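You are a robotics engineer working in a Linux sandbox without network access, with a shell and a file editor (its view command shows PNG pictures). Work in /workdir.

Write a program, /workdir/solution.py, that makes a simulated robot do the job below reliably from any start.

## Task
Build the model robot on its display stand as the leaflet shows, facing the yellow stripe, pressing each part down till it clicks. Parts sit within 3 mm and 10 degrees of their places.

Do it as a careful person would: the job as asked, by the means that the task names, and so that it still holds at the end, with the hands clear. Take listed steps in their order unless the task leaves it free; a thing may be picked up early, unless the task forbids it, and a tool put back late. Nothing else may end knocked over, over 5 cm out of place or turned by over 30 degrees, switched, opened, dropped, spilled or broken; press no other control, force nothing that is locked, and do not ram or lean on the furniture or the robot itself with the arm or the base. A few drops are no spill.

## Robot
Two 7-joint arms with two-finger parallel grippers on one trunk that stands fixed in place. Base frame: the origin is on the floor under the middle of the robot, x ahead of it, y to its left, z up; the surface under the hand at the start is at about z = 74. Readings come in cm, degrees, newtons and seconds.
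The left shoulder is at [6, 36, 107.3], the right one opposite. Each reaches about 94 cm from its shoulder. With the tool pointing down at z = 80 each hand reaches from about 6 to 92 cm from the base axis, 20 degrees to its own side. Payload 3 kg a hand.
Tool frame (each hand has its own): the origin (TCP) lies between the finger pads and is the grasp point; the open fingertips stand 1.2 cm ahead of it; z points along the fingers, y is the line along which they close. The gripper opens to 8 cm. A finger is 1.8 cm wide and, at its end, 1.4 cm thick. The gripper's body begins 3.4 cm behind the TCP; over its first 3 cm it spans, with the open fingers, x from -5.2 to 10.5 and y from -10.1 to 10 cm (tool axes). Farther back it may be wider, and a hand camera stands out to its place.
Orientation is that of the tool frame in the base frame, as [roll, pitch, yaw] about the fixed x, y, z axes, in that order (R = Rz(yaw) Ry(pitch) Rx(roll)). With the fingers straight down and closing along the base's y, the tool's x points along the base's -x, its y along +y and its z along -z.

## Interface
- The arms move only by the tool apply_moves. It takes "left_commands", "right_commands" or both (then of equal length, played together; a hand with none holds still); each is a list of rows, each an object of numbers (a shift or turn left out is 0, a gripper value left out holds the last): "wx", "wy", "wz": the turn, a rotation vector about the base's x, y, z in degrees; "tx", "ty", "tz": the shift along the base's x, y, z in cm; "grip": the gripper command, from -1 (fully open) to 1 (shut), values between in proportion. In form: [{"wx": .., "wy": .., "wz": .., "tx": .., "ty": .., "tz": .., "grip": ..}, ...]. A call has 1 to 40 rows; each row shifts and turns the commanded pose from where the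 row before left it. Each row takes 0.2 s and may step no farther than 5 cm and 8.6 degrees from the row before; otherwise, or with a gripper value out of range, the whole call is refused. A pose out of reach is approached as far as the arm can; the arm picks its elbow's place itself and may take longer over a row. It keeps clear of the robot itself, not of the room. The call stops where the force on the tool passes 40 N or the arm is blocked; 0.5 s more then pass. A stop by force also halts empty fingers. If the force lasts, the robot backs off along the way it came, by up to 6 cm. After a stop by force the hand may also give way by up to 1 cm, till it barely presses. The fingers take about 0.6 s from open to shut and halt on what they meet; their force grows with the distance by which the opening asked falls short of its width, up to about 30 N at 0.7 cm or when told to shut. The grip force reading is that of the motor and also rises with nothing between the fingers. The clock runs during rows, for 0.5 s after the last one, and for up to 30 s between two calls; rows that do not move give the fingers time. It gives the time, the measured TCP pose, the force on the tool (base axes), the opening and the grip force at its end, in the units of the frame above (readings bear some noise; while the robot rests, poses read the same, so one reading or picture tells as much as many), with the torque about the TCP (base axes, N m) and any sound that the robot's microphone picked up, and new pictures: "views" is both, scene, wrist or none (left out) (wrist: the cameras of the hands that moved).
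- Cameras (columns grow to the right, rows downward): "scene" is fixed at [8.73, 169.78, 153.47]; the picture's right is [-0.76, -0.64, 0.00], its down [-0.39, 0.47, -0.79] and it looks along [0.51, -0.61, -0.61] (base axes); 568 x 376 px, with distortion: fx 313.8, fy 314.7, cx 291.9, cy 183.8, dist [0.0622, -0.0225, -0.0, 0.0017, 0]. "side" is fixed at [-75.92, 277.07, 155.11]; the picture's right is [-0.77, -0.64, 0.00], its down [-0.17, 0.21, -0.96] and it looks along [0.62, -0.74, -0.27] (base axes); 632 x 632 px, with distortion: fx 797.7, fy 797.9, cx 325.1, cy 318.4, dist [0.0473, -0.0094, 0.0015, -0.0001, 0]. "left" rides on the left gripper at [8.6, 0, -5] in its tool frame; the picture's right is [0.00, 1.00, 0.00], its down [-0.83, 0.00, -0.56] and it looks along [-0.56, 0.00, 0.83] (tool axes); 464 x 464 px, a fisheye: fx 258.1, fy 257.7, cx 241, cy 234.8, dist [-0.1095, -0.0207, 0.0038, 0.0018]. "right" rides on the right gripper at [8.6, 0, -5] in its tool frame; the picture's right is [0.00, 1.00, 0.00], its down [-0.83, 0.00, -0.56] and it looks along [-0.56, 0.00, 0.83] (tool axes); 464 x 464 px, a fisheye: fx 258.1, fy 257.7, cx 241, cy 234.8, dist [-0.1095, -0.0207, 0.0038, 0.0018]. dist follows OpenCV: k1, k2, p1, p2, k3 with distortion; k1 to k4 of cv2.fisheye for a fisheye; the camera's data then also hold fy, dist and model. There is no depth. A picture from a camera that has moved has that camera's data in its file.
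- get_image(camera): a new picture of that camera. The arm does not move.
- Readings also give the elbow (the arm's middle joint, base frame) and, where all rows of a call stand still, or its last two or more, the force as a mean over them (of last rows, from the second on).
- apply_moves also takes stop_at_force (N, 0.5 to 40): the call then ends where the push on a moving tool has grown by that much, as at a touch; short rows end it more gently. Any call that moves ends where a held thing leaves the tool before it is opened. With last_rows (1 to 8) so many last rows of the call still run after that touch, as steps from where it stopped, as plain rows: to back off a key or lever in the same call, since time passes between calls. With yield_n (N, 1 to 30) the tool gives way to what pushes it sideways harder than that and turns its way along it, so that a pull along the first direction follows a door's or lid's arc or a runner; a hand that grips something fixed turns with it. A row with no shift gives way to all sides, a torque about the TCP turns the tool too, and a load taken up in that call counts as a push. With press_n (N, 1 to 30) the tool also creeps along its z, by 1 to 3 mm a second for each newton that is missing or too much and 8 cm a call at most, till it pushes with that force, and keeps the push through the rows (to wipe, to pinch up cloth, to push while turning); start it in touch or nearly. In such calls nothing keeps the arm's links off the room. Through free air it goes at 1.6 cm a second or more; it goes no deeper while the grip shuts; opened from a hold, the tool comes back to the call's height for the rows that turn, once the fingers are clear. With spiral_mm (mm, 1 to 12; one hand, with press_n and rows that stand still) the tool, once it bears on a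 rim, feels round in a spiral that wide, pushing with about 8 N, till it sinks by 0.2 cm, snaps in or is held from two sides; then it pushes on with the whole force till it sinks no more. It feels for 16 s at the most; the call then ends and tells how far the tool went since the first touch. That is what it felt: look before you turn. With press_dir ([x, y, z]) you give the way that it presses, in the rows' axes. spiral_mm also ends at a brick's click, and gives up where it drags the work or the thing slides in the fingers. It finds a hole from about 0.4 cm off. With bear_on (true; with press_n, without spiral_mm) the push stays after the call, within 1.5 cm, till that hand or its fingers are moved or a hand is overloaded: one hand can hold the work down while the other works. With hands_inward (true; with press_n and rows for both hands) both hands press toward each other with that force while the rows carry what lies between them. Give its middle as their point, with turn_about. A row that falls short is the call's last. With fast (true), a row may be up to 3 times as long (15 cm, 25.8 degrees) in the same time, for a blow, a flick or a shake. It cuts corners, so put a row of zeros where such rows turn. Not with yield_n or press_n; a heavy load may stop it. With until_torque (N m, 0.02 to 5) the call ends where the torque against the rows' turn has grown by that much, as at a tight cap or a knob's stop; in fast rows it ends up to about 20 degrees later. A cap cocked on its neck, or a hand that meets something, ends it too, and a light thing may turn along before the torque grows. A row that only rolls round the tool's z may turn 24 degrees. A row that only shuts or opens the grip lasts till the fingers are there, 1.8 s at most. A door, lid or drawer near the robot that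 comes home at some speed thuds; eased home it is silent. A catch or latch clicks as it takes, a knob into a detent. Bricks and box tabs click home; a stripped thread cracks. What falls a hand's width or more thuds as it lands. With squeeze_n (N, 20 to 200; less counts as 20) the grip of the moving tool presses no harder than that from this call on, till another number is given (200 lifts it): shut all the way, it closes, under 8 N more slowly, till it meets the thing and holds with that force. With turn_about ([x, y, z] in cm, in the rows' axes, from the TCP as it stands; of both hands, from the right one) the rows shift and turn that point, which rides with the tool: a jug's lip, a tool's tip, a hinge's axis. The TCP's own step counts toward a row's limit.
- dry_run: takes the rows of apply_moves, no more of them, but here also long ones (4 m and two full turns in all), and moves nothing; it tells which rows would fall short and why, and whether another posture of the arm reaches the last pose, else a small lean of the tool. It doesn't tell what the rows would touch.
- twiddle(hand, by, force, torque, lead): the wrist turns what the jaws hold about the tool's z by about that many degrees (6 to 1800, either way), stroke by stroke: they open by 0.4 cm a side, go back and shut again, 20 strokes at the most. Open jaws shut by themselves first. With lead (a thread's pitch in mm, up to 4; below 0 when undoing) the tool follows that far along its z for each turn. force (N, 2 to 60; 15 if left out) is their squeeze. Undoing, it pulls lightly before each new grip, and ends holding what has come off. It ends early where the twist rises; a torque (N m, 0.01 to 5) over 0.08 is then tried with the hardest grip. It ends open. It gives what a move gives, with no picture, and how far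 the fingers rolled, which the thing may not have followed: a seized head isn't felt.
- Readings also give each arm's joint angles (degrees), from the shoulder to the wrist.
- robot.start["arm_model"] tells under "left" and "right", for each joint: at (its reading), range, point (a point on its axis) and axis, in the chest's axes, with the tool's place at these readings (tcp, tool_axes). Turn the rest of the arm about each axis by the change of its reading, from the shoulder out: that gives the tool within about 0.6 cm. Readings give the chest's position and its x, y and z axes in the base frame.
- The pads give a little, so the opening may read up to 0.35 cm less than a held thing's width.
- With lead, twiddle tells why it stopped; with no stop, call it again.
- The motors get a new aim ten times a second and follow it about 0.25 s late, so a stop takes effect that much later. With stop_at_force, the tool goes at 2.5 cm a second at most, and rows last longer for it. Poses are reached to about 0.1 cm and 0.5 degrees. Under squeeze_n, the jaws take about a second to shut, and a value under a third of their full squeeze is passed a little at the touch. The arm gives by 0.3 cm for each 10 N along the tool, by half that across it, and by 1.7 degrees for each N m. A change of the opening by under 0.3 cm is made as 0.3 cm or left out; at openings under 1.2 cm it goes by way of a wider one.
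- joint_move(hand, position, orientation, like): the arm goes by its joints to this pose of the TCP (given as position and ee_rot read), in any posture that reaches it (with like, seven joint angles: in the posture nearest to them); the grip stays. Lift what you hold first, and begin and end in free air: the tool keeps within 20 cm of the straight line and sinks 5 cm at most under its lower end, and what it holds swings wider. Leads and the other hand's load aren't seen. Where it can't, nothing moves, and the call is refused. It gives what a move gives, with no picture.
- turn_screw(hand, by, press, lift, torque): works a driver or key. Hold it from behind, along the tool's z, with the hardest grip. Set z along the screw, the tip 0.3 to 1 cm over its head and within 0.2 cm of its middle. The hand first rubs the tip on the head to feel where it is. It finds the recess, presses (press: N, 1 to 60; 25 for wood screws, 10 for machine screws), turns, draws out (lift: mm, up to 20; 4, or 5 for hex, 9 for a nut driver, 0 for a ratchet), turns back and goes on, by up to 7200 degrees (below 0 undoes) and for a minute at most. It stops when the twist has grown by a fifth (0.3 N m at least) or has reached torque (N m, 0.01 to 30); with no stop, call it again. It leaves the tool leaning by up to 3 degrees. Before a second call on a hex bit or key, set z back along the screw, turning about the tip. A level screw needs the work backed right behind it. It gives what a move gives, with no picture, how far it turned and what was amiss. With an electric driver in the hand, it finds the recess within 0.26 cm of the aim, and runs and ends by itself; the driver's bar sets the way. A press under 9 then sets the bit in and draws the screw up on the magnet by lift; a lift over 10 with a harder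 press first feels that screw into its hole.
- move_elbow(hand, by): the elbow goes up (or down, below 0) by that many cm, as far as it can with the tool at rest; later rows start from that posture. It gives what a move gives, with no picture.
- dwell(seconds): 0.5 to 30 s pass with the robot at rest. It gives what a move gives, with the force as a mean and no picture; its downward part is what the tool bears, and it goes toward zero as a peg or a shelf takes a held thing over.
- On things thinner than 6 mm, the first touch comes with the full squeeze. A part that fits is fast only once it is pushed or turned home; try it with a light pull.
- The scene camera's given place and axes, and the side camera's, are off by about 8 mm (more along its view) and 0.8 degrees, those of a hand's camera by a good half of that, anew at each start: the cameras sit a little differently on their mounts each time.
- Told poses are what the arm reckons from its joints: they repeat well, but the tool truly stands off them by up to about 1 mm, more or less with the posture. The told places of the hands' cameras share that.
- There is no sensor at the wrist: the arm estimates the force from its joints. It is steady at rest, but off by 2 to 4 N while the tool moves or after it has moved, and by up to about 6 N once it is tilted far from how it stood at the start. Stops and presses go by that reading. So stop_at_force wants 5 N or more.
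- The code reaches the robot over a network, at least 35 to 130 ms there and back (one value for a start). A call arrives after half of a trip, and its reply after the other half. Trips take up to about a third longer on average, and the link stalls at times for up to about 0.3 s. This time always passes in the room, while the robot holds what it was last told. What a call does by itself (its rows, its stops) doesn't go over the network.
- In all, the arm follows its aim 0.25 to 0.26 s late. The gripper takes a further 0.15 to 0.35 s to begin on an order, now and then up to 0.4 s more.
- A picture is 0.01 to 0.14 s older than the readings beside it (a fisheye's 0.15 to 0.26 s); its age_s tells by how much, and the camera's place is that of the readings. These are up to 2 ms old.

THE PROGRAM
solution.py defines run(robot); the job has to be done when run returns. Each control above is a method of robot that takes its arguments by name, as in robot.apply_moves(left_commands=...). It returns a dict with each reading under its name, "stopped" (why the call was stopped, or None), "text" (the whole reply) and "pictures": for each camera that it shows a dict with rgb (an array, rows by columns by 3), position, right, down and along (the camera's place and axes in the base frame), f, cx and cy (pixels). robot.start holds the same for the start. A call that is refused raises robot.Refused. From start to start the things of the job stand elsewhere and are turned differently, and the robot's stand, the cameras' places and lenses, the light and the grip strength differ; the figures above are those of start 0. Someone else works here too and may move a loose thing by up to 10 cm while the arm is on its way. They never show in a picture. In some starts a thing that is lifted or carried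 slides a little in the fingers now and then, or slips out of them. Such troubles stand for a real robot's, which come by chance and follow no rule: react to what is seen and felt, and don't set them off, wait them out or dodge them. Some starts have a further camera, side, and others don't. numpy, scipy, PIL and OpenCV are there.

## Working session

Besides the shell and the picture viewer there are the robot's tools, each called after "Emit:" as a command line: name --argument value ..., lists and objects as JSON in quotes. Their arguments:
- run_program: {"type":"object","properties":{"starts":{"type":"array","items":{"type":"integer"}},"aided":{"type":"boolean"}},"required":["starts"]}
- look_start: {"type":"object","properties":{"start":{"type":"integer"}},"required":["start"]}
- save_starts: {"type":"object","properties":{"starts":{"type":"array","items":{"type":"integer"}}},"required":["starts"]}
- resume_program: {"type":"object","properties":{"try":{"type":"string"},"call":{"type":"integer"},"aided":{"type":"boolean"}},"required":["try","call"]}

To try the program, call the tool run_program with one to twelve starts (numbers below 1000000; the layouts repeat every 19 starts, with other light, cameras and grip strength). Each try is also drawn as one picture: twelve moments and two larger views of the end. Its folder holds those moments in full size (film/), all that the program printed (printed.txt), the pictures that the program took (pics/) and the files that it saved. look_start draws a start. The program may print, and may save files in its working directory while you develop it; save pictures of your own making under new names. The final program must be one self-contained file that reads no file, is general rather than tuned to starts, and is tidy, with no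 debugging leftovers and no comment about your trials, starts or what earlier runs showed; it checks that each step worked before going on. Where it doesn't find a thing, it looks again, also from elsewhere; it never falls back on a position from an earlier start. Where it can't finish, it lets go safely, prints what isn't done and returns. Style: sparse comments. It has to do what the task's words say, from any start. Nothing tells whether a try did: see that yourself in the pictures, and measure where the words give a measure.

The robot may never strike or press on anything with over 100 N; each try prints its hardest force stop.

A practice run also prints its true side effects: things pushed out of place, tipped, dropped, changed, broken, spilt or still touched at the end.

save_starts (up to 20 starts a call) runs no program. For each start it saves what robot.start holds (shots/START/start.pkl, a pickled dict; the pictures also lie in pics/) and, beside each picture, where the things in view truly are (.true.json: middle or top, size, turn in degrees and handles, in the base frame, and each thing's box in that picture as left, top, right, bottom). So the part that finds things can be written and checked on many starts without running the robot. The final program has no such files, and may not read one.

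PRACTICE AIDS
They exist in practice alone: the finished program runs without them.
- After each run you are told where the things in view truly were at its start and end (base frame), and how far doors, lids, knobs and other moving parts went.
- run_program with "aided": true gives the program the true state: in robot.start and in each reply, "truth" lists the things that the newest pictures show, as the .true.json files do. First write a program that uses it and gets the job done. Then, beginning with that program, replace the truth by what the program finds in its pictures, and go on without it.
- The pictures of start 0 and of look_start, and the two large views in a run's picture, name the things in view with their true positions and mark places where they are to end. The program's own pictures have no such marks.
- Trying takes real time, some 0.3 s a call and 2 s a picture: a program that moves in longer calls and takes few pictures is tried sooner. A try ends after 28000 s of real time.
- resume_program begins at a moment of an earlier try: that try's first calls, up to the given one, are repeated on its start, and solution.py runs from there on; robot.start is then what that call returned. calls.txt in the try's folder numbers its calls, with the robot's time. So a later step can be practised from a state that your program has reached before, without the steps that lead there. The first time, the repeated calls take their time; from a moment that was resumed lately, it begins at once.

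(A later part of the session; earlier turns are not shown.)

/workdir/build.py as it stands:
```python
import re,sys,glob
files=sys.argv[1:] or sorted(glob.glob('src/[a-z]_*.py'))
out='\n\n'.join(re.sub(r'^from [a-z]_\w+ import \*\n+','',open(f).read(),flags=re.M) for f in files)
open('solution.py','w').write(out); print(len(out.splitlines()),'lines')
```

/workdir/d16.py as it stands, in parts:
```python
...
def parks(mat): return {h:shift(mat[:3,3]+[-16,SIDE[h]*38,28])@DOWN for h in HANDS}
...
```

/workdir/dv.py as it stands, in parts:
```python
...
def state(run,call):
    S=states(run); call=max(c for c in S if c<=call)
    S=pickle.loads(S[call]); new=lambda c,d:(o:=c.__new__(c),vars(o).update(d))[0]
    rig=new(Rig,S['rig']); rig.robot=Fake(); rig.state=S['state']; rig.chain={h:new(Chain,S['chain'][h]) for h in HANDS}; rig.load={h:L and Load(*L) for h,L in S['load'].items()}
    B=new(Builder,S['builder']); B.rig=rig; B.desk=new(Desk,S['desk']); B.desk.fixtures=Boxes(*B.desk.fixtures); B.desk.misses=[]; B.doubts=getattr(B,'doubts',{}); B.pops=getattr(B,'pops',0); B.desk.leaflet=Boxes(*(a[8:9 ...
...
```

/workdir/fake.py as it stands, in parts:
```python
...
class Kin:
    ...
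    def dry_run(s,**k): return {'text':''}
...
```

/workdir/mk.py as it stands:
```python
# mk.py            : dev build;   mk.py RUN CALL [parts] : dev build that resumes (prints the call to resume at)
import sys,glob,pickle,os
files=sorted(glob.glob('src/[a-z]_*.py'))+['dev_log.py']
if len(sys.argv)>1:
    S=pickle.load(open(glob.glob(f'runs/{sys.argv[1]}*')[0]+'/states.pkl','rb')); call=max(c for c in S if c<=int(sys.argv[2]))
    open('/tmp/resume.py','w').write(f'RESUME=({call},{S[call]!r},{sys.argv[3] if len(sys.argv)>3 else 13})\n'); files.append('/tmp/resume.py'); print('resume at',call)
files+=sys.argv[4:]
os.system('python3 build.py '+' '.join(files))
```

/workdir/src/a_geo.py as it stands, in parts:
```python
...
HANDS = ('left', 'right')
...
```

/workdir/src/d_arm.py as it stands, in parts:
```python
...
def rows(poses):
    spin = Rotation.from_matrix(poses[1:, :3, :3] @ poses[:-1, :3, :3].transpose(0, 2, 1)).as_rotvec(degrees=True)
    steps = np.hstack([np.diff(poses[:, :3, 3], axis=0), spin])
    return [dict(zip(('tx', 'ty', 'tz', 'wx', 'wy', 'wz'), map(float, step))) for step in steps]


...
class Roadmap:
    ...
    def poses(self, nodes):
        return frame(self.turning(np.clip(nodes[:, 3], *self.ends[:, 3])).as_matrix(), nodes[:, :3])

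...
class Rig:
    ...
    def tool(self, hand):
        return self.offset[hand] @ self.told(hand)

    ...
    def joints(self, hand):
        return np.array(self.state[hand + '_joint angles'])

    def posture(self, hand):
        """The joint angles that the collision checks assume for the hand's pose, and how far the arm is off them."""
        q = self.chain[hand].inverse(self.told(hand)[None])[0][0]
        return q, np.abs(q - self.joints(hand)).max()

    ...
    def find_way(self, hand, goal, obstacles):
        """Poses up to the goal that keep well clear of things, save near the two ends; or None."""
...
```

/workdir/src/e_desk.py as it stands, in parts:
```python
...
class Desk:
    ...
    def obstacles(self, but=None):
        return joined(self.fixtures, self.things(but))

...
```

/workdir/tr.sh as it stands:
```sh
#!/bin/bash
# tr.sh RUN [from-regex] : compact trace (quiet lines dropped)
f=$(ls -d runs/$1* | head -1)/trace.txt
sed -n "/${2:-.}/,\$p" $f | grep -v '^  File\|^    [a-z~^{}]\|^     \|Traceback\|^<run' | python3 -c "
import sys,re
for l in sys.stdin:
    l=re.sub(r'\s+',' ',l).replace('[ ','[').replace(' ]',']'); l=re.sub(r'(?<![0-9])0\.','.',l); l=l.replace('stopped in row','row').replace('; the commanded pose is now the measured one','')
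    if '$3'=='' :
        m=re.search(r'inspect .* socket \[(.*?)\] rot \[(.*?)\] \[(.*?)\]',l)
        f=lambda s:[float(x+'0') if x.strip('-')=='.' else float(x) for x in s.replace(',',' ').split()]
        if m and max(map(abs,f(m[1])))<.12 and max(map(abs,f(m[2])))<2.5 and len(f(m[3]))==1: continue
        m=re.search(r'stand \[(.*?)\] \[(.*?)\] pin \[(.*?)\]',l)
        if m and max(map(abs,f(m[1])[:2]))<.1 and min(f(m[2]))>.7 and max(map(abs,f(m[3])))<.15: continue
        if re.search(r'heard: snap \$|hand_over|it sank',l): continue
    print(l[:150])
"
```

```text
truly, parts that move: calculator clear button slides from 0 (shut) to 2 (open) mm: -0 at the start, -0 to -0 on the way, -0 at the end; calculator zero button slides from 0 (shut) to 2 (open) mm: -0 at the start, -0 to -0 on the way, -0 at the end; calculator equals button slides from 0 (shut) to 2 (open) mm: -0 at the start, -0 to -0 on the way, -0 at the end; spares drawer slides from 0 (shut) to 95 (open) mm: 0 at the start, 0 to 0 on the way, 0 at the end; washers drawer slides from 0 (shut) to 95 (open) mm: 0 at the start, 0 to 0 on the way, 0 at the end; cells drawer slides from 0 (shut) to 95 (open) mm: -0 at the start, -0 to -0 on the way, -0 at the end; calculator plus button slides from 0 (shut) to 2 (open) mm: -0 at the start, -0 to -0 on the way, -0 at the end; wind-up radio crank turns from 0 (shut) to 360 (open) degrees: -0 at the start, -0 to -0 on the way, -0 at the end
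All parts are on the model.
built 13 calls 1072 pictures 149 cpu 285 min 43 MB 267

start 111: the program ran to its end; ended at 1713 s after 1045 calls; force stops 0; side effects: none; picture: runs/023_start111/film.png
truly, at the start (base frame, cm): red trimmed leg middle [66.6, -5.1, 76.4], turned 40.0 degrees; green trimmed leg middle [70.6, -50.0, 76.1], turned -87.0 degrees; robot waist middle [71.2, 19.5, 76.0], turned -90.0 degrees; robot chest middle [67.3, 9.3, 77.3], turned -80.0 degrees; robot backpack middle [72.1, 33.2, 75.8], turned 93.0 degrees; red trimmed arm middle [74.9, 7.4, 76.7], turned -123.0 degrees; red shoulder guard middle [59.9, 25.4, 75.2], turned 162.0 degrees; green trimmed arm middle [71.5, -40.9, 76.2], turned 87.0 degrees; green shoulder guard middle [63.7, -12.4, 75.6], turned -30.0 degrees; robot head middle [70.6, -32.5, 76.4], turned -125.0 degrees; yellow beacon middle [63.1, -43.7, 75.5], turned -37.0 degrees; robot shield middle [71.7, -24.9, 75.9], turned -101.0 degrees; robot mallet middle [61.4, -20.0, 75.3], turned -148.0 degrees; blue craft board middle [73.5, -5.0, 76.2], turned -90.0 degrees; display stand middle [77.0, -5.0, 75.8], turned -90.0 degrees; wind-up radio crank middle [80.6, 45.1, 83.9], turned to -0.0 degrees (shut 0.0, open 360.0)
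truly, at the end (base frame, cm): red trimmed leg middle [76.7, -2.7, 80.0], turned -89.0 degrees; green trimmed leg middle [76.7, -7.3, 80.0], turned -89.0 degrees; robot waist middle [77.2, -5.0, 84.2], turned -89.0 degrees; robot chest middle [78.0, -5.0, 87.3], turned -90.0 degrees; robot backpack middle [80.1, -5.0, 88.4], turned -89.0 degrees; red trimmed arm middle [75.1, -0.4, 86.2], turned -89.0 degrees; red shoulder guard middle [77.3, 0.3, 89.6], turned -90.0 degrees; green trimmed arm middle [75.1, -9.7, 86.2], turned -90.0 degrees; green shoulder guard middle [77.3, -10.3, 89.6], turned -91.0 degrees; robot head middle [77.3, -5.0, 90.8], turned -90.0 degrees; yellow beacon middle [77.3, -5.0, 92.7], turned -112.0 degrees; robot shield middle [72.2, -10.6, 84.6], turned -88.0 degrees; robot mallet middle [72.6, 0.4, 87.4], turned -90.0 degrees; wind-up radio crank middle [80.6, 45.1, 83.9], turned to -0.0 degrees (shut 0.0, open 360.0); wind-up radio mode switch middle [77.0, 45.8, 77.1], slid to 0.0 (shut 0.0, open 1.6); spares drawer middle [73.1, -75.4, 102.4], slid to 0.0 (shut 0.0, open 9.5)
truly, parts that move: wind-up radio crank turns from 0 (shut) to 360 (open) degrees: -0 at the start, -0 to -0 on the way, -0 at the end; spares drawer slides from 0 (shut) to 95 (open) mm: 0 at the start, 0 to 0 on the way, 0 at the end; washers drawer slides from 0 (shut) to 95 (open) mm: 0 at the start, 0 to 0 on the way, 0 at the end; cells drawer slides from 0 (shut) to 95 (open) mm: -0 at the start, -0 to -0 on the way, -0 at the end; calculator plus button slides from 0 (shut) to 2 (open) mm: -0 at the start, -0 to -0 on the way, -0 at the end; calculator clear button slides from 0 (shut) to 2 (open) mm: -0 at the start, -0 to -0 on the way, -0 at the end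; calculator zero button slides from 0 (shut) to 2 (open) mm: -0 at the start, -0 to -0 on the way, -0 at the end; calculator equals button slides from 0 (shut) to 2 (open) mm: -0 at the start, -0 to -0 on the way, -0 at the end
All parts are on the model.
built 13 calls 1045 pictures 138 cpu 226 min 39 MB 257

start 112: the program ran to its end; ended at 1755 s after 1013 calls; force stops 0; side effects: none; picture: runs/023_start112/film.png
truly, at the start (base frame, cm): red trimmed leg middle [61.9, 4.2, 76.4], turned 19.0 degrees; green trimmed leg middle [62.1, -6.9, 76.3], turned 94.0 degrees; robot waist middle [55.2, 24.2, 75.7], turned -105.0 degrees; robot chest middle [61.5, 12.4, 77.3], turned 100.0 degrees; robot backpack middle [66.2, 55.3, 75.5], turned 85.0 degrees; red trimmed arm middle [71.8, 23.6, 76.7], turned 1.0 degrees; red shoulder guard middle [55.9, 38.9, 75.4], turned 179.0 degrees; green trimmed arm middle [76.2, -3.9, 76.2], turned 122.0 degrees; green shoulder guard middle [66.4, -11.8, 75.6], turned 93.0 degrees; robot head middle [79.8, -33.0, 76.4], turned 13.0 degrees; yellow beacon middle [79.1, -15.8, 75.5], turned 97.0 degrees; robot shield middle [64.3, -19.7, 75.9], turned 58.0 degrees; robot mallet middle [62.8, -27.4, 75.6], turned -176.0 degrees; blue craft board middle [68.5, 10.0, 76.2], turned -90.0 degrees; display stand middle [72.0, 10.0, 75.8], turned -90.0 degrees; calculator equals button middle [84.1, 23.7, 75.6], slid to -0.0 (shut 0.0, open 0.2)
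truly, at the end (base frame, cm): red trimmed leg middle [71.7, 12.3, 80.0], turned -90.0 degrees; green trimmed leg middle [71.6, 7.7, 80.0], turned -90.0 degrees; robot waist middle [72.2, 10.0, 84.2], turned -90.0 degrees; robot chest middle [73.0, 10.0, 87.3], turned -90.0 degrees; robot backpack middle [75.1, 9.9, 88.4], turned -89.0 degrees; red trimmed arm middle [70.1, 14.6, 86.1], turned -90.0 degrees; red shoulder guard middle [72.3, 15.3, 89.5], turned -91.0 degrees; green trimmed arm middle [70.0, 5.3, 86.1], turned -91.0 degrees; green shoulder guard middle [72.2, 4.7, 89.5], turned 89.0 degrees; robot head middle [72.2, 10.0, 90.7], turned -91.0 degrees; yellow beacon middle [72.2, 10.0, 92.7], turned -156.0 degrees; robot shield middle [67.1, 4.5, 84.5], turned -90.0 degrees; robot mallet middle [67.6, 15.4, 87.3], turned -90.0 degrees; wind-up radio crank middle [74.2, 64.4, 83.9], turned to -0.0 degrees (shut 0.0, open 360.0); spares drawer middle [68.1, -60.4, 102.4], slid to 0.0 (shut 0.0, open 9.5); washers drawer middle [68.1, -60.4, 108.3], slid to 0.0 (shut 0.0, open 9.5)
truly, parts that move: calculator equals button slides from 0 (shut) to 2 (open) mm: -0 at the start, -0 to -0 on the way, -0 at the end; spares drawer slides from 0 (shut) to 95 (open) mm: 0 at the start, 0 to 0 on the way, 0 at the end; washers drawer slides from 0 (shut) to 95 (open) mm: 0 at the start, 0 to 0 on the way, 0 at the end; cells drawer slides from 0 (shut) to 95 (open) mm: -0 at the start, -0 to -0 on the way, -0 at the end; calculator plus button slides from 0 (shut) to 2 (open) mm: -0 at the start, -0 to -0 on the way, -0 at the end; calculator clear button slides from 0 (shut) to 2 (open) mm: -0 at the start, -0 to -0 on the way, -0 at the end; calculator zero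 button slides from 0 (shut) to 2 (open) mm: -0 at the start, -0 to -0 on the way, -0 at the end; wind-up radio crank turns from 0 (shut) to 360 (open) degrees: -0 at the start, -0 to -0 on the way, -0 at the end
All parts are on the model.
built 13 calls 1013 pictures 152 cpu 316 min 41 MB 265

start 113: the program ran to its end; ended at 1711 s after 1028 calls; force stops 0; side effects: none; picture: runs/023_start113/film.png
truly, at the start (base frame, cm): red trimmed leg middle [58.7, 25.8, 76.4], turned -60.0 degrees; green trimmed leg middle [67.4, -21.6, 76.3], turned 38.0 degrees; robot waist middle [61.3, 1.9, 76.0], turned -67.0 degrees; robot chest middle [74.7, 25.1, 77.3], turned -86.0 degrees; robot backpack middle [69.2, 45.2, 75.5], turned -88.0 degrees; red trimmed arm middle [75.5, 16.6, 76.7], turned 126.0 degrees; red shoulder guard middle [65.4, 35.6, 75.6], turned -160.0 degrees; green trimmed arm middle [75.9, -15.6, 76.2], turned 115.0 degrees; green shoulder guard middle [75.6, -23.9, 75.6], turned -18.0 degrees; robot head middle [57.3, -8.3, 76.4], turned 167.0 degrees; yellow beacon middle [68.7, -34.1, 75.5], turned -13.0 degrees; robot shield middle [55.2, -38.6, 75.7], turned 146.0 degrees; robot mallet middle [79.7, -30.3, 75.3], turned 0.0 degrees; wind-up radio crank middle [77.1, 53.5, 83.9], turned to -0.0 degrees (shut 0.0, open 360.0); blue craft board middle [68.5, 0.0, 76.2], turned -90.0 degrees; display stand middle [72.0, 0.0, 75.8], turned -90.0 degrees
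truly, at the end (base frame, cm): red trimmed leg middle [71.7, 2.2, 80.0], turned -90.0 degrees; green trimmed leg middle [71.7, -2.4, 80.0], turned -89.0 degrees; robot waist middle [72.2, -0.1, 84.2], turned -89.0 degrees; robot chest middle [73.0, -0.1, 87.3], turned -89.0 degrees; robot backpack middle [75.1, 0.0, 88.4], turned -90.0 degrees; red trimmed arm middle [70.0, 4.6, 86.1], turned -89.0 degrees; red shoulder guard middle [72.2, 5.2, 89.5], turned 91.0 degrees; green trimmed arm middle [70.1, -4.8, 86.1], turned -90.0 degrees; green shoulder guard middle [72.3, -5.4, 89.5], turned -91.0 degrees; robot head middle [72.3, -0.1, 90.7], turned -89.0 degrees; yellow beacon middle [72.3, -0.1, 92.7], turned 145.0 degrees; robot shield middle [67.2, -5.6, 84.5], turned -90.0 degrees; robot mallet middle [67.5, 5.3, 87.3], turned -89.0 degrees; spares drawer middle [68.1, -70.4, 102.4], slid to 0.0 (shut 0.0, open 9.5); wind-up radio crank middle [77.1, 53.5, 83.9], turned to -0.0 degrees (shut 0.0, open 360.0); washers drawer middle [68.1, -70.4, 108.3], slid to 0.0 (shut 0.0, open 9.5)
truly, parts that move: wind-up radio crank turns from 0 (shut) to 360 (open) degrees: -0 at the start, -0 to -0 on the way, -0 at the end; spares drawer slides from 0 (shut) to 95 (open) mm: 0 at the start, 0 to 0 on the way, 0 at the end; washers drawer slides from 0 (shut) to 95 (open) mm: 0 at the start, 0 to 0 on the way, 0 at the end; calculator plus button slides from 0 (shut) to 2 (open) mm: -0 at the start, -0 to -0 on the way, -0 at the end; calculator clear button slides from 0 (shut) to 2 (open) mm: -0 at the start, -0 to -0 on the way, -0 at the end; calculator zero button slides from 0 (shut) to 2 (open) mm: -0 at the start, -0 to -0 on the way, -0 at the end; calculator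 equals button slides from 0 (shut) to 2 (open) mm: -0 at the start, -0 to -0 on the way, -0 at the end; wind-up radio mode switch slides from 0 (shut) to 16 (open) mm: 0 at the start, 0 to 0 on the way, 0 at the end
All parts are on the model.
built 13 calls 1028 pictures 138 cpu 273 min 41 MB 259

start 96: the program ran to its end; ended at 1686 s after 1019 calls; force stops 0; side effects: none; picture: runs/023_start96/film.png
truly, at the start (base frame, cm): red trimmed leg middle [46.2, 24.5, 76.4], turned -105.0 degrees; green trimmed leg middle [52.6, -3.0, 76.3], turned -10.0 degrees; robot waist middle [66.4, 22.3, 76.0], turned -96.0 degrees; robot chest middle [55.3, 18.5, 77.3], turned -156.0 degrees; robot backpack middle [51.2, 44.0, 75.8], turned 23.0 degrees; red trimmed arm middle [48.1, 9.5, 76.7], turned 98.0 degrees; red shoulder guard middle [57.0, 36.3, 75.6], turned 27.0 degrees; green trimmed arm middle [56.8, -11.3, 76.2], turned 171.0 degrees; green shoulder guard middle [46.1, -17.1, 75.5], turned 105.0 degrees; robot head middle [67.9, -30.2, 76.4], turned 97.0 degrees; yellow beacon middle [69.4, -20.6, 75.5], turned 56.0 degrees; robot shield middle [46.4, -25.7, 75.9], turned 128.0 degrees; robot mallet middle [49.1, -35.1, 75.6], turned -140.0 degrees; calculator clear button middle [74.1, 24.1, 75.6], slid to -0.0 (shut 0.0, open 0.2); calculator zero button middle [74.1, 21.4, 75.6], slid to -0.0 (shut 0.0, open 0.2); calculator equals button middle [74.1, 18.7, 75.6], slid to -0.0 (shut 0.0, open 0.2)
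truly, at the end (base frame, cm): red trimmed leg middle [61.7, 7.3, 80.0], turned -90.0 degrees; green trimmed leg middle [61.7, 2.7, 80.0], turned -90.0 degrees; robot waist middle [62.2, 5.0, 84.2], turned -90.0 degrees; robot chest middle [63.0, 5.0, 87.3], turned -90.0 degrees; robot backpack middle [65.1, 5.0, 88.4], turned -89.0 degrees; red trimmed arm middle [60.0, 9.6, 86.1], turned -90.0 degrees; red shoulder guard middle [62.2, 10.3, 89.5], turned -90.0 degrees; green trimmed arm middle [60.1, 0.3, 86.1], turned -90.0 degrees; green shoulder guard middle [62.3, -0.3, 89.5], turned -90.0 degrees; robot head middle [62.3, 5.0, 90.8], turned -90.0 degrees; yellow beacon middle [62.3, 5.0, 92.7], turned 25.0 degrees; robot shield middle [57.2, -0.5, 84.5], turned -89.0 degrees; robot mallet middle [57.5, 10.4, 87.3], turned -90.0 degrees; spares drawer middle [58.1, -65.4, 102.4], slid to 0.0 (shut 0.0, open 9.5); wind-up radio crank middle [66.4, 62.0, 83.9], turned to -0.0 degrees (shut 0.0, open 360.0); washers drawer middle [58.1, -65.4, 108.3], slid to 0.0 (shut 0.0, open 9.5)
truly, parts that move: calculator clear button slides from 0 (shut) to 2 (open) mm: -0 at the start, -0 to -0 on the way, -0 at the end; calculator zero button slides from 0 (shut) to 2 (open) mm: -0 at the start, -0 to -0 on the way, -0 at the end; calculator equals button slides from 0 (shut) to 2 (open) mm: -0 at the start, -0 to -0 on the way, -0 at the end; calculator plus button slides from 0 (shut) to 2 (open) mm: -0 at the start, -0 to -0 on the way, -0 at the end; wind-up radio crank turns from 0 (shut) to 360 (open) degrees: -0 at the start, -0 to -0 on the way, -0 at the end; spares drawer slides from 0 (shut) to 95 (open) mm: 0 at the start, 0 to 0 on the way, 0 at the end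; washers drawer slides from 0 (shut) to 95 (open) mm: 0 at the start, 0 to 0 on the way, 0 at the end; right pencil drawer slides from 0 (shut) to 300 (open) mm: 0 at the start, 0 to 0 on the way, 0 at the end
All parts are on the model.
built 13 calls 1019 pictures 150 cpu 269 min 41 MB 261

start 97: the program ran to its end; ended at 1601 s after 942 calls; force stops 0; side effects: none; picture: runs/023_start97/film.png
truly, at the start (base frame, cm): red trimmed leg middle [64.3, 17.6, 76.4], turned -72.0 degrees; green trimmed leg middle [72.4, -23.6, 76.3], turned 70.0 degrees; robot waist middle [61.2, 26.5, 76.0], turned 133.0 degrees; robot chest middle [74.4, 15.3, 77.3], turned -53.0 degrees; robot backpack middle [61.0, 40.5, 75.8], turned 118.0 degrees; red trimmed arm middle [57.2, 5.1, 76.7], turned 101.0 degrees; red shoulder guard middle [76.1, 34.9, 75.6], turned 81.0 degrees; green trimmed arm middle [72.6, -15.7, 76.2], turned 84.0 degrees; green shoulder guard middle [76.4, -44.5, 75.4], turned -117.0 degrees; robot head middle [62.1, -36.7, 76.4], turned 173.0 degrees; yellow beacon middle [82.3, -33.5, 74.8], turned -16.0 degrees; robot shield middle [75.1, -31.5, 75.9], turned 81.0 degrees; robot mallet middle [60.8, -10.4, 75.6], turned -85.0 degrees; calculator clear button middle [84.1, 19.1, 75.6], slid to -0.0 (shut 0.0, open 0.2); calculator zero button middle [84.1, 16.4, 75.6], slid to -0.0 (shut 0.0, open 0.2); blue craft board middle [68.5, 0.0, 76.2], turned -90.0 degrees
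truly, at the end (base frame, cm): red trimmed leg middle [71.7, 2.3, 80.0], turned -90.0 degrees; green trimmed leg middle [71.7, -2.3, 80.0], turned -90.0 degrees; robot waist middle [72.2, 0.0, 84.2], turned -90.0 degrees; robot chest middle [73.0, 0.0, 87.3], turned -90.0 degrees; robot backpack middle [75.1, 0.0, 88.3], turned -90.0 degrees; red trimmed arm middle [70.1, 4.7, 86.1], turned -90.0 degrees; red shoulder guard middle [72.3, 5.3, 89.5], turned -89.0 degrees; green trimmed arm middle [70.1, -4.7, 86.1], turned -90.0 degrees; green shoulder guard middle [72.3, -5.3, 89.5], turned 90.0 degrees; robot head middle [72.3, 0.0, 90.7], turned -90.0 degrees; yellow beacon middle [72.3, 0.0, 92.7], turned -23.0 degrees; robot shield middle [67.2, -5.5, 84.5], turned -90.0 degrees; robot mallet middle [67.6, 5.5, 87.3], turned -90.0 degrees; spares drawer middle [68.1, -70.4, 102.4], slid to 0.0 (shut 0.0, open 9.5); wind-up radio crank middle [76.1, 56.6, 83.9], turned to -0.0 degrees (shut 0.0, open 360.0); washers drawer middle [68.1, -70.4, 108.3], slid to 0.0 (shut 0.0, open 9.5)
truly, parts that move: calculator clear button slides from 0 (shut) to 2 (open) mm: -0 at the start, -0 to -0 on the way, -0 at the end; calculator zero button slides from 0 (shut) to 2 (open) mm: -0 at the start, -0 to -0 on the way, -0 at the end; spares drawer slides from 0 (shut) to 95 (open) mm: 0 at the start, 0 to 0 on the way, 0 at the end; washers drawer slides from 0 (shut) to 95 (open) mm: 0 at the start, 0 to 0 on the way, 0 at the end; cells drawer slides from 0 (shut) to 95 (open) mm: -0 at the start, -0 to -0 on the way, -0 at the end; calculator plus button slides from 0 (shut) to 2 (open) mm: -0 at the start, -0 to -0 on the way, -0 at the end; calculator equals button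 slides from 0 (shut) to 2 (open) mm: -0 at the start, -0 to -0 on the way, -0 at the end; wind-up radio crank turns from 0 (shut) to 360 (open) degrees: -0 at the start, -0 to -0 on the way, -0 at the end
All parts are on the model.
built 13 calls 942 pictures 140 cpu 253 min 37 MB 331
```

```bash
cd /workdir && grep -E "TROUBLE|ERROR|ARM NEAR|STOP" runs/023*/trace.txt | sed 's/runs.023_start//; s/.trace.txt//' | cut -c1-170; for r in runs/023*; do echo -n "$r $(grep -c 'no way' $r/trace.txt); "; done; echo; ./tr.sh 023_start109 'GREEN GUARD' | head -40
```

```text
105:[294]  TROUBLE the backpack is no longer where it was [0.33, -0.01, -0.58]
106:[495]  TROUBLE the backpack slipped out of the right hand []
106:[906]  TROUBLE the beacon slipped out of the right hand []
106:[985]  TROUBLE the green guard slipped out of the right hand []
109:[1090]  TROUBLE the green guard could not be fitted (the right hand finds no free way) [0.83]
110:[914]  TROUBLE the shield slipped out of the right hand []
112:[280]  TROUBLE the backpack is no longer where it was [0.27, 0.02, -0.4]
112:[380]  TROUBLE the green arm slipped out of the right hand []
113:[374]  TROUBLE the green arm slipped out of the right hand []
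113:[729]  TROUBLE the red guard slipped out of the left hand []
95:[208]  TROUBLE the waist slipped out of the left hand []
95:[307]  TROUBLE the backpack is no longer where it was [0.24, -0.0, -0.57]
95:[486]  TROUBLE the red arm slipped out of the right hand [0.2, 0.18, 0.93]
95:[511]  TROUBLE the red arm slipped out of the right hand []
95:[559]  TROUBLE the red arm slipped out of the right hand []
95:[834]  TROUBLE the green guard slipped out of the right hand []
95:[1052]  TROUBLE the red guard does not sit in the right hand as expected [-0.54, -0.31, -0.02]
95:[1055]    STOP row 17 (right hand): the force on the tool changed by as much as was asked [array([-2.,  2.,  1.])]
96:[612]  TROUBLE the beacon slipped out of the right hand []
96:[752]  TROUBLE the red guard slipped out of the left hand []
runs/023_start105 0; runs/023_start106 0; runs/023_start108 0; runs/023_start109 154; runs/023_start110 0; runs/023_start111 0; runs/023_start112 0; runs/023_start113 0; runs/023_start95 0; runs/023_start96 1; runs/023_start97 0; runs/023_start98 0; 
[640] GREEN GUARD t 1033 cpu 169 
[646] no way right [42.89 -45.62 102.89] 9s 
[646] no way right [42.89 -45.62 102.89] 7s 
[646] survey 
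[652] no way right [42.89 -45.62 102.89] 10s 
[652] no way right [42.89 -45.62 102.89] 7s 
[652] survey 
[658] no way right [42.89 -45.62 102.89] 10s 
[658] no way right [42.89 -45.62 102.89] 7s 
[658] survey 
[664] no way right [42.89 -45.62 102.89] 9s 
[664] no way right [42.89 -45.62 102.89] 6s 
[664] survey 
[670] no way right [42.89 -45.62 102.89] 9s 
[670] no way right [42.89 -45.62 102.89] 7s 
[670] survey 
[676] no way right [42.89 -45.62 102.89] 9s 
[676] no way right [42.89 -45.62 102.89] 7s 
[676] survey 
[682] no way right [42.89 -45.62 102.89] 10s 
[682] no way right [42.89 -45.62 102.89] 7s 
[688] no way right [42.89 -45.62 102.89] 10s 
[688] no way right [42.89 -45.62 102.89] 7s 
[688] survey 
[694] no way right [42.89 -45.62 102.89] 10s 
[694] no way right [42.89 -45.62 102.89] 7s 
[700] no way right [42.89 -45.62 102.89] 10s 
[700] no way right [42.89 -45.62 102.89] 7s 
[700] survey 
[706] no way right [42.89 -45.62 102.89] 10s 
[706] no way right [42.89 -45.62 102.89] 8s 
[712] no way right [42.89 -45.62 102.89] 10s 
[712] no way right [42.89 -45.62 102.89] 7s 
[712] survey 
[718] no way right [42.89 -45.62 102.89] 11s 
[718] no way right [42.89 -45.62 102.89] 7s 
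[724] no way right [42.89 -45.62 102.89] 10s 
[724] no way right [42.89 -45.62 102.89] 7s 
[724] survey 
[730] no way right [42.89 -45.62 102.89] 9s 
```

```bash
cd /workdir && export OMP_NUM_THREADS=1 && cat tr.sh; grep -n -B22 -m1 'no way' runs/023_start109/trace.txt | cut -c1-200; sed -n '636,648p' runs/023_start109/calls.txt | cut -c1-400; tail -3 runs/023_start109/calls.txt | cut -c1-300
```

```text
#!/bin/bash
# tr.sh RUN [from-regex] : compact trace (quiet lines dropped)
f=$(ls -d runs/$1* | head -1)/trace.txt
sed -n "/${2:-.}/,\$p" $f | grep -v '^  File\|^    [a-z~^{}]\|^     \|Traceback\|^<run' | python3 -c "
import sys,re
for l in sys.stdin:
    l=re.sub(r'\s+',' ',l).replace('[ ','[').replace(' ]',']'); l=re.sub(r'(?<![0-9])0\.','.',l); l=l.replace('stopped in row','row').replace('; the commanded pose is now the measured one','')
    if '$3'=='' :
        m=re.search(r'inspect .* socket \[(.*?)\] rot \[(.*?)\] \[(.*?)\]',l)
        f=lambda s:[float(x+'0') if x.strip('-')=='.' else float(x) for x in s.replace(',',' ').split()]
        if m and max(map(abs,f(m[1])))<.12 and max(map(abs,f(m[2])))<2.5 and len(f(m[3]))==1: continue
        m=re.search(r'stand \[(.*?)\] \[(.*?)\] pin \[(.*?)\]',l)
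        if m and max(map(abs,f(m[1])[:2]))<.1 and min(f(m[2]))>.7 and max(map(abs,f(m[3])))<.15: continue
        if re.search(r'heard: snap \$|hand_over|it sank',l): continue
    print(l[:150])
"
139-[548] BEACON t 887 cpu 129
140-[555]   search [85, 86] beacon missing [] best 0.92 off {'beacon': 0.1} 1s
141-[563]   seized right close z [0.98 0.77 0.99] [-0.3 -1.   0. ] w 1.97 1.86 like [0.96]
142-[565]    inspect right [88] socket [0.   0.02 0.01] rot [ 0.2 -0.  -0. ] [0.91]
143-[565]   plan right lay 20.4 tilt 4 13s
144-[565]   lay
145-[568]    inspect right [89] socket [ 0.01 -0.    0.01] rot [ 0.  -0.3 -0. ] [0.9]
146-[578]   search [90, 91] beacon missing [] best 1.01 off {'beacon': 0.1} 1s
147-[585]   seized right close x [0.26 0.97 1.5 ] [-0.3 -1.   0. ] w 1.6 1.41 like [0.88]
148-[587]    inspect right [93] socket [-0.    0.04 -0.01] rot [-0.  -0.8  0. ] [0.83]
149-[587]   plan right seat 10.1 tilt 91 2s
150-[590]    inspect right [94] socket [-0.01 -0.06 -0.  ] rot [0.  0.6 0. ] [0.97, 0.86, 0.84, 0.96, 0.24, 0.96, 0.06, 0.92]
151-[590]    stand [ 0.03 -0.04 -0.03] [1.23] pin [ 0.07 -0.1   0.04]
152-[592]    inspect right [95] socket [-0.   -0.01 -0.02] rot [ 0.  -0.9  0. ] [1.1]
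153-[592]    stand [-0.    0.02  0.11] [0.83] pin [ 0.07 -0.11  0.03]
154-[605]    bear 4 at [-0.01  0.08  0.59] F [ 0. -2.  6.]  n 9
155-[609]    bear 9 at [-0.02  0.08  0.6 ] F [-0. -2. 11.]  n 4
156-[627]    bear 4 at [-0.02  0.05  0.14] F [ 0. -0.  6.]  n 17
157-[637]     heard: snap
158-[637]    bear 32 at [-0.01  0.   -0.04] F [ 0. -1. 18.] snap n 10
159-[637]       rungs 0.00|-0,0,6 ; -0.02|0,-1,9 ; -0.02|0,-1,9 ; -0.03|-1,0,12 ; -0.05|1,-0,14 ; -0.05|0,-0,14 ; -0.11|0,-1,17 ; -0.12|0,-0,17 ; -0.12|0,-0,17 ; -0.19|0,-1,18
160-[640] GREEN GUARD t 1033 cpu 169
161:[646]    no way right [ 42.89 -45.62 102.89] 9s
636 1027.4 s apply_moves
637 1028.2 s apply_moves
638 1029.3 s apply_moves
639 1030.3 s apply_moves
640 1033.4 s apply_moves
641 1033.6 s dry_run
642 1036.5 s dry_run
643 1036.6 s dry_run
644 1039.7 s dry_run
645 1039.8 s dry_run
646 1043.0 s dry_run
647 1050.1 s dry_run
648 1053.0 s dry_run
1100 2340.1 s dry_run
1101 2340.3 s dry_run
1102 2343.4 s dry_run
```

View /workdir/runs/023_start109/film.png

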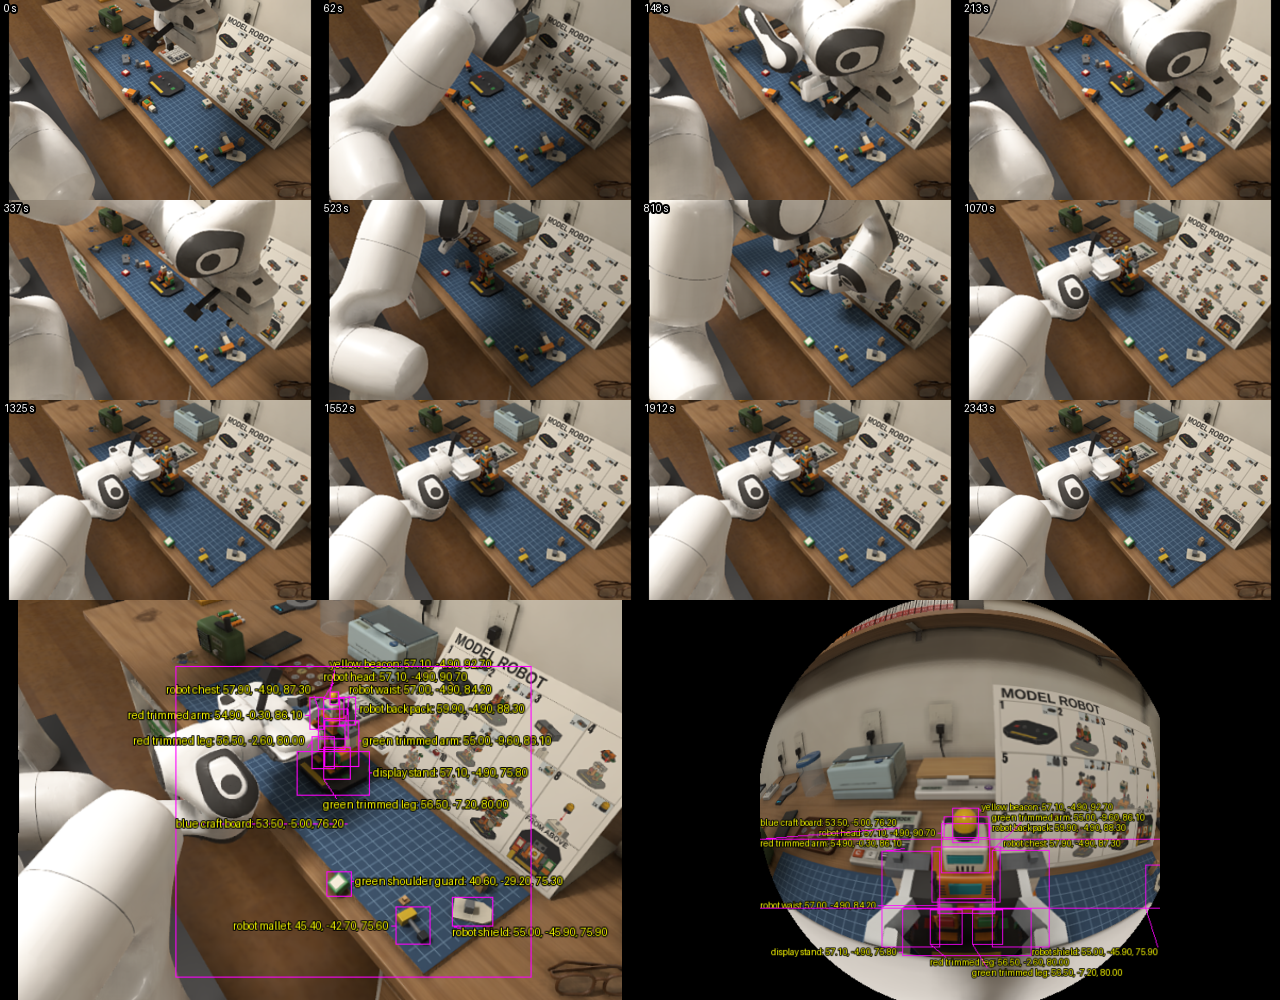

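```bash
cd /workdir && cat > x9.py <<'E'
def experiment(B):
    rig=B.rig; rig.load={h:None for h in HANDS}; B.desk.built+=('beacon',)
    print(rig.joints('right'),rig.posture('right'),rig.tool('right'),rig.state['right_elbow'])
    def reaches(hand,poses):
        few = poses[np.unique(np.linspace(0, len(poses) - 1, 41).astype(int))]
        t=rig.robot.dry_run(**{hand + '_commands': rows(few)})['text']
        print(len(few),few[::3,:3,3].round().tolist(),t[:700]); return False
    rig.reaches=reaches
    rig.find_way('right',B.parks['right'],B.desk.obstacles())
    raise SystemError
E
python3 mk.py 023_start109 640 0 x9.py
```

```text
2462 lines
resume at 640
```

Emit:
resume_program --try "023_start109" --call 640

```text
start 109: the program ran to its end; ended at 1043 s after 6 calls; force stops 0; side effects: none; picture: runs/024_start109/film.png
truly, at the start (base frame, cm): red trimmed leg middle [40.7, -2.3, 76.4], turned 161.0 degrees; green trimmed leg middle [44.5, -11.8, 76.3], turned -83.0 degrees; robot waist middle [51.7, 19.2, 76.0], turned 66.0 degrees; robot chest middle [59.5, 29.6, 77.3], turned -138.0 degrees; robot backpack middle [44.1, 34.8, 75.8], turned -144.0 degrees; red trimmed arm middle [54.6, 9.3, 76.7], turned 136.0 degrees; red shoulder guard middle [46.7, 10.7, 75.6], turned 13.0 degrees; green trimmed arm middle [53.3, -39.9, 76.2], turned -140.0 degrees; green shoulder guard middle [40.6, -29.2, 75.3], turned 90.0 degrees; robot head middle [62.4, -23.9, 76.4], turned -100.0 degrees; yellow beacon middle [46.3, -36.6, 75.6], turned 32.0 degrees; robot shield middle [55.0, -45.9, 75.9], turned -140.0 degrees; robot mallet middle [45.3, -42.7, 75.6], turned -95.0 degrees; calculator clear button middle [69.1, 14.1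, 75.6], slid to -0.0 (shut 0.0, open 0.2); calculator one button middle [71.6, 14.1, 75.6], slid to -0.0 (shut 0.0, open 0.2); five hundred yen coin middle [70.5, 23.1, 74.5], turned 0.0 degrees
truly, at the end (base frame, cm): red trimmed leg middle [56.5, -2.6, 80.0], turned -90.0 degrees; green trimmed leg middle [56.5, -7.2, 80.0], turned -90.0 degrees; robot waist middle [57.0, -4.9, 84.2], turned -90.0 degrees; robot chest middle [57.9, -4.9, 87.3], turned -90.0 degrees; robot backpack middle [59.9, -4.9, 88.3], turned -89.0 degrees; red trimmed arm middle [54.9, -0.3, 86.1], turned -90.0 degrees; red shoulder guard middle [46.7, 10.7, 75.6], turned 13.0 degrees; green trimmed arm middle [55.0, -9.6, 86.1], turned -89.0 degrees; green shoulder guard middle [40.6, -29.2, 75.3], turned 90.0 degrees; robot head middle [57.1, -4.9, 90.7], turned -90.0 degrees; yellow beacon middle [57.1, -4.9, 92.7], turned -153.0 degrees; robot shield middle [55.0, -45.9, 75.9], turned -140.0 degrees; robot mallet middle [45.4, -42.7, 75.6], turned -95.0 degrees; display stand middle [57.1, -4.9, 75.8], turned -90.0 degrees; blue craft board middle [53.5, -5.0, 76.2], turned -90.0 degrees; calculator plus button middle [69.1, 6.0, 75.6], slid to -0.0 (shut 0.0, open 0.2)
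truly, parts that move: calculator clear button slides from 0 (shut) to 2 (open) mm: -0 at the start, -0 to -0 on the way, -0 at the end; calculator one button slides from 0 (shut) to 2 (open) mm: -0 at the start, -0 to -0 on the way, -0 at the end; spares drawer slides from 0 (shut) to 95 (open) mm: 0 at the start, 0 to 0 on the way, 0 at the end; washers drawer slides from 0 (shut) to 95 (open) mm: 0 at the start, 0 to 0 on the way, 0 at the end; cells drawer slides from 0 (shut) to 95 (open) mm: -0 at the start, -0 to -0 on the way, -0 at the end; calculator plus button slides from 0 (shut) to 2 (open) mm: -0 at the start, -0 to -0 on the way, -0 at the end; calculator zero button slides from 0 (shut) to 2 (open) mm: -0 at the start, -0 to -0 on the way, -0 at the end; calculator equals button slides from 0 (shut) to 2 (open) mm: -0 at the start, -0 to -0 on the way, -0 at the end
, -43.0, 102.0]] right hand would fall short: row 6, 7, 8, 9 (row 6: joint 6 at its end (1 is at the shoulder); short by 0.9 cm and 5.0 degrees; another posture of the arm reaches the last pose)
38 [[51.0, -5.0, 93.0], [50.0, -8.0, 94.0], [50.0, -12.0, 95.0], [49.0, -15.0, 95.0], [48.0, -18.0, 96.0], [48.0, -21.0, 97.0], [47.0, -25.0, 98.0], [46.0, -28.0, 99.0], [46.0, -31.0, 99.0], [45.0, -35.0, 100.0], [44.0, -38.0, 101.0], [44.0, -41.0, 102.0], [43.0, -45.0, 103.0]] right hand would fall short: row 6, 7, 8 (row 6: joint 6 at its end (1 is at the shoulder); short by 0.7 cm and 4.0 degrees; another posture of the arm reaches the last pose)
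36 [[51.0, -5.0, 93.0], [50.0, -8.0, 94.0], [50.0, -12.0, 95.0], [49.0, -15.0, 96.0], [48.0, -19.0, 96.0], [48.0, -22.0, 97.0], [47.0, -26.0, 98.0], [46.0, -29.0, 99.0], [45.0, -33.0, 100.0], [45.0, -36.0, 101.0], [44.0, -40.0, 101.0], [43.0, -43.0, 102.0]] right hand would fall short: row 6, 7, 8, 9 (row 6: joint 6 at its end (1 is at the shoulder); short by 0.9 cm and 5.0 degrees; another posture of the arm reaches the last pose)
38 [[51.0, -5.0, 93.0], [50.0, -8.0, 94.0], [50.0, -12.0, 95.0], [49.0, -15.0, 95.0], [48.0, -18.0, 96.0], [48.0, -21.0, 97.0], [47.0, -25.0, 98.0], [46.0, -28.0, 99.0], [46.0, -31.0, 99.0], [45.0, -35.0, 100.0], [44.0, -38.0, 101.0], [44.0, -41.0, 102.0], [43.0, -45.0, 103.0]] right hand would fall short: row 6, 7, 8 (row 6: joint 6 at its end (1 is at the shoulder); short by 0.7 cm and 4.0 degrees; another posture of the arm reaches the last pose)
36 [[51.0, -5.0, 93.0], [50.0, -8.0, 94.0], [50.0, -12.0, 95.0], [49.0, -15.0, 96.0], [48.0, -19.0, 96.0], [48.0, -22.0, 97.0], [47.0, -26.0, 98.0], [46.0, -29.0, 99.0], [45.0, -33.0, 100.0], [45.0, -36.0, 101.0], [44.0, -40.0, 101.0], [43.0, -43.0, 102.0]] right hand would fall short: row 6, 7, 8, 9 (row 6: joint 6 at its end (1 is at the shoulder); short by 0.9 cm and 5.0 degrees; another posture of the arm reaches the last pose)
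38 [[51.0, -5.0, 93.0], [50.0, -8.0, 94.0], [50.0, -12.0, 95.0], [49.0, -15.0, 95.0], [48.0, -18.0, 96.0], [48.0, -21.0, 97.0], [47.0, -25.0, 98.0], [46.0, -28.0, 99.0], [46.0, -31.0, 99.0], [45.0, -35.0, 100.0], [44.0, -38.0, 101.0], [44.0, -41.0, 102.0], [43.0, -45.0, 103.0]] right hand would fall short: row 6, 7, 8 (row 6: joint 6 at its end (1 is at the shoulder); short by 0.7 cm and 4.0 degrees; another posture of the arm reaches the last pose)
FAILED SystemError()
built 10 calls 646 pictures 0 cpu 10 min 0 MB 178
```

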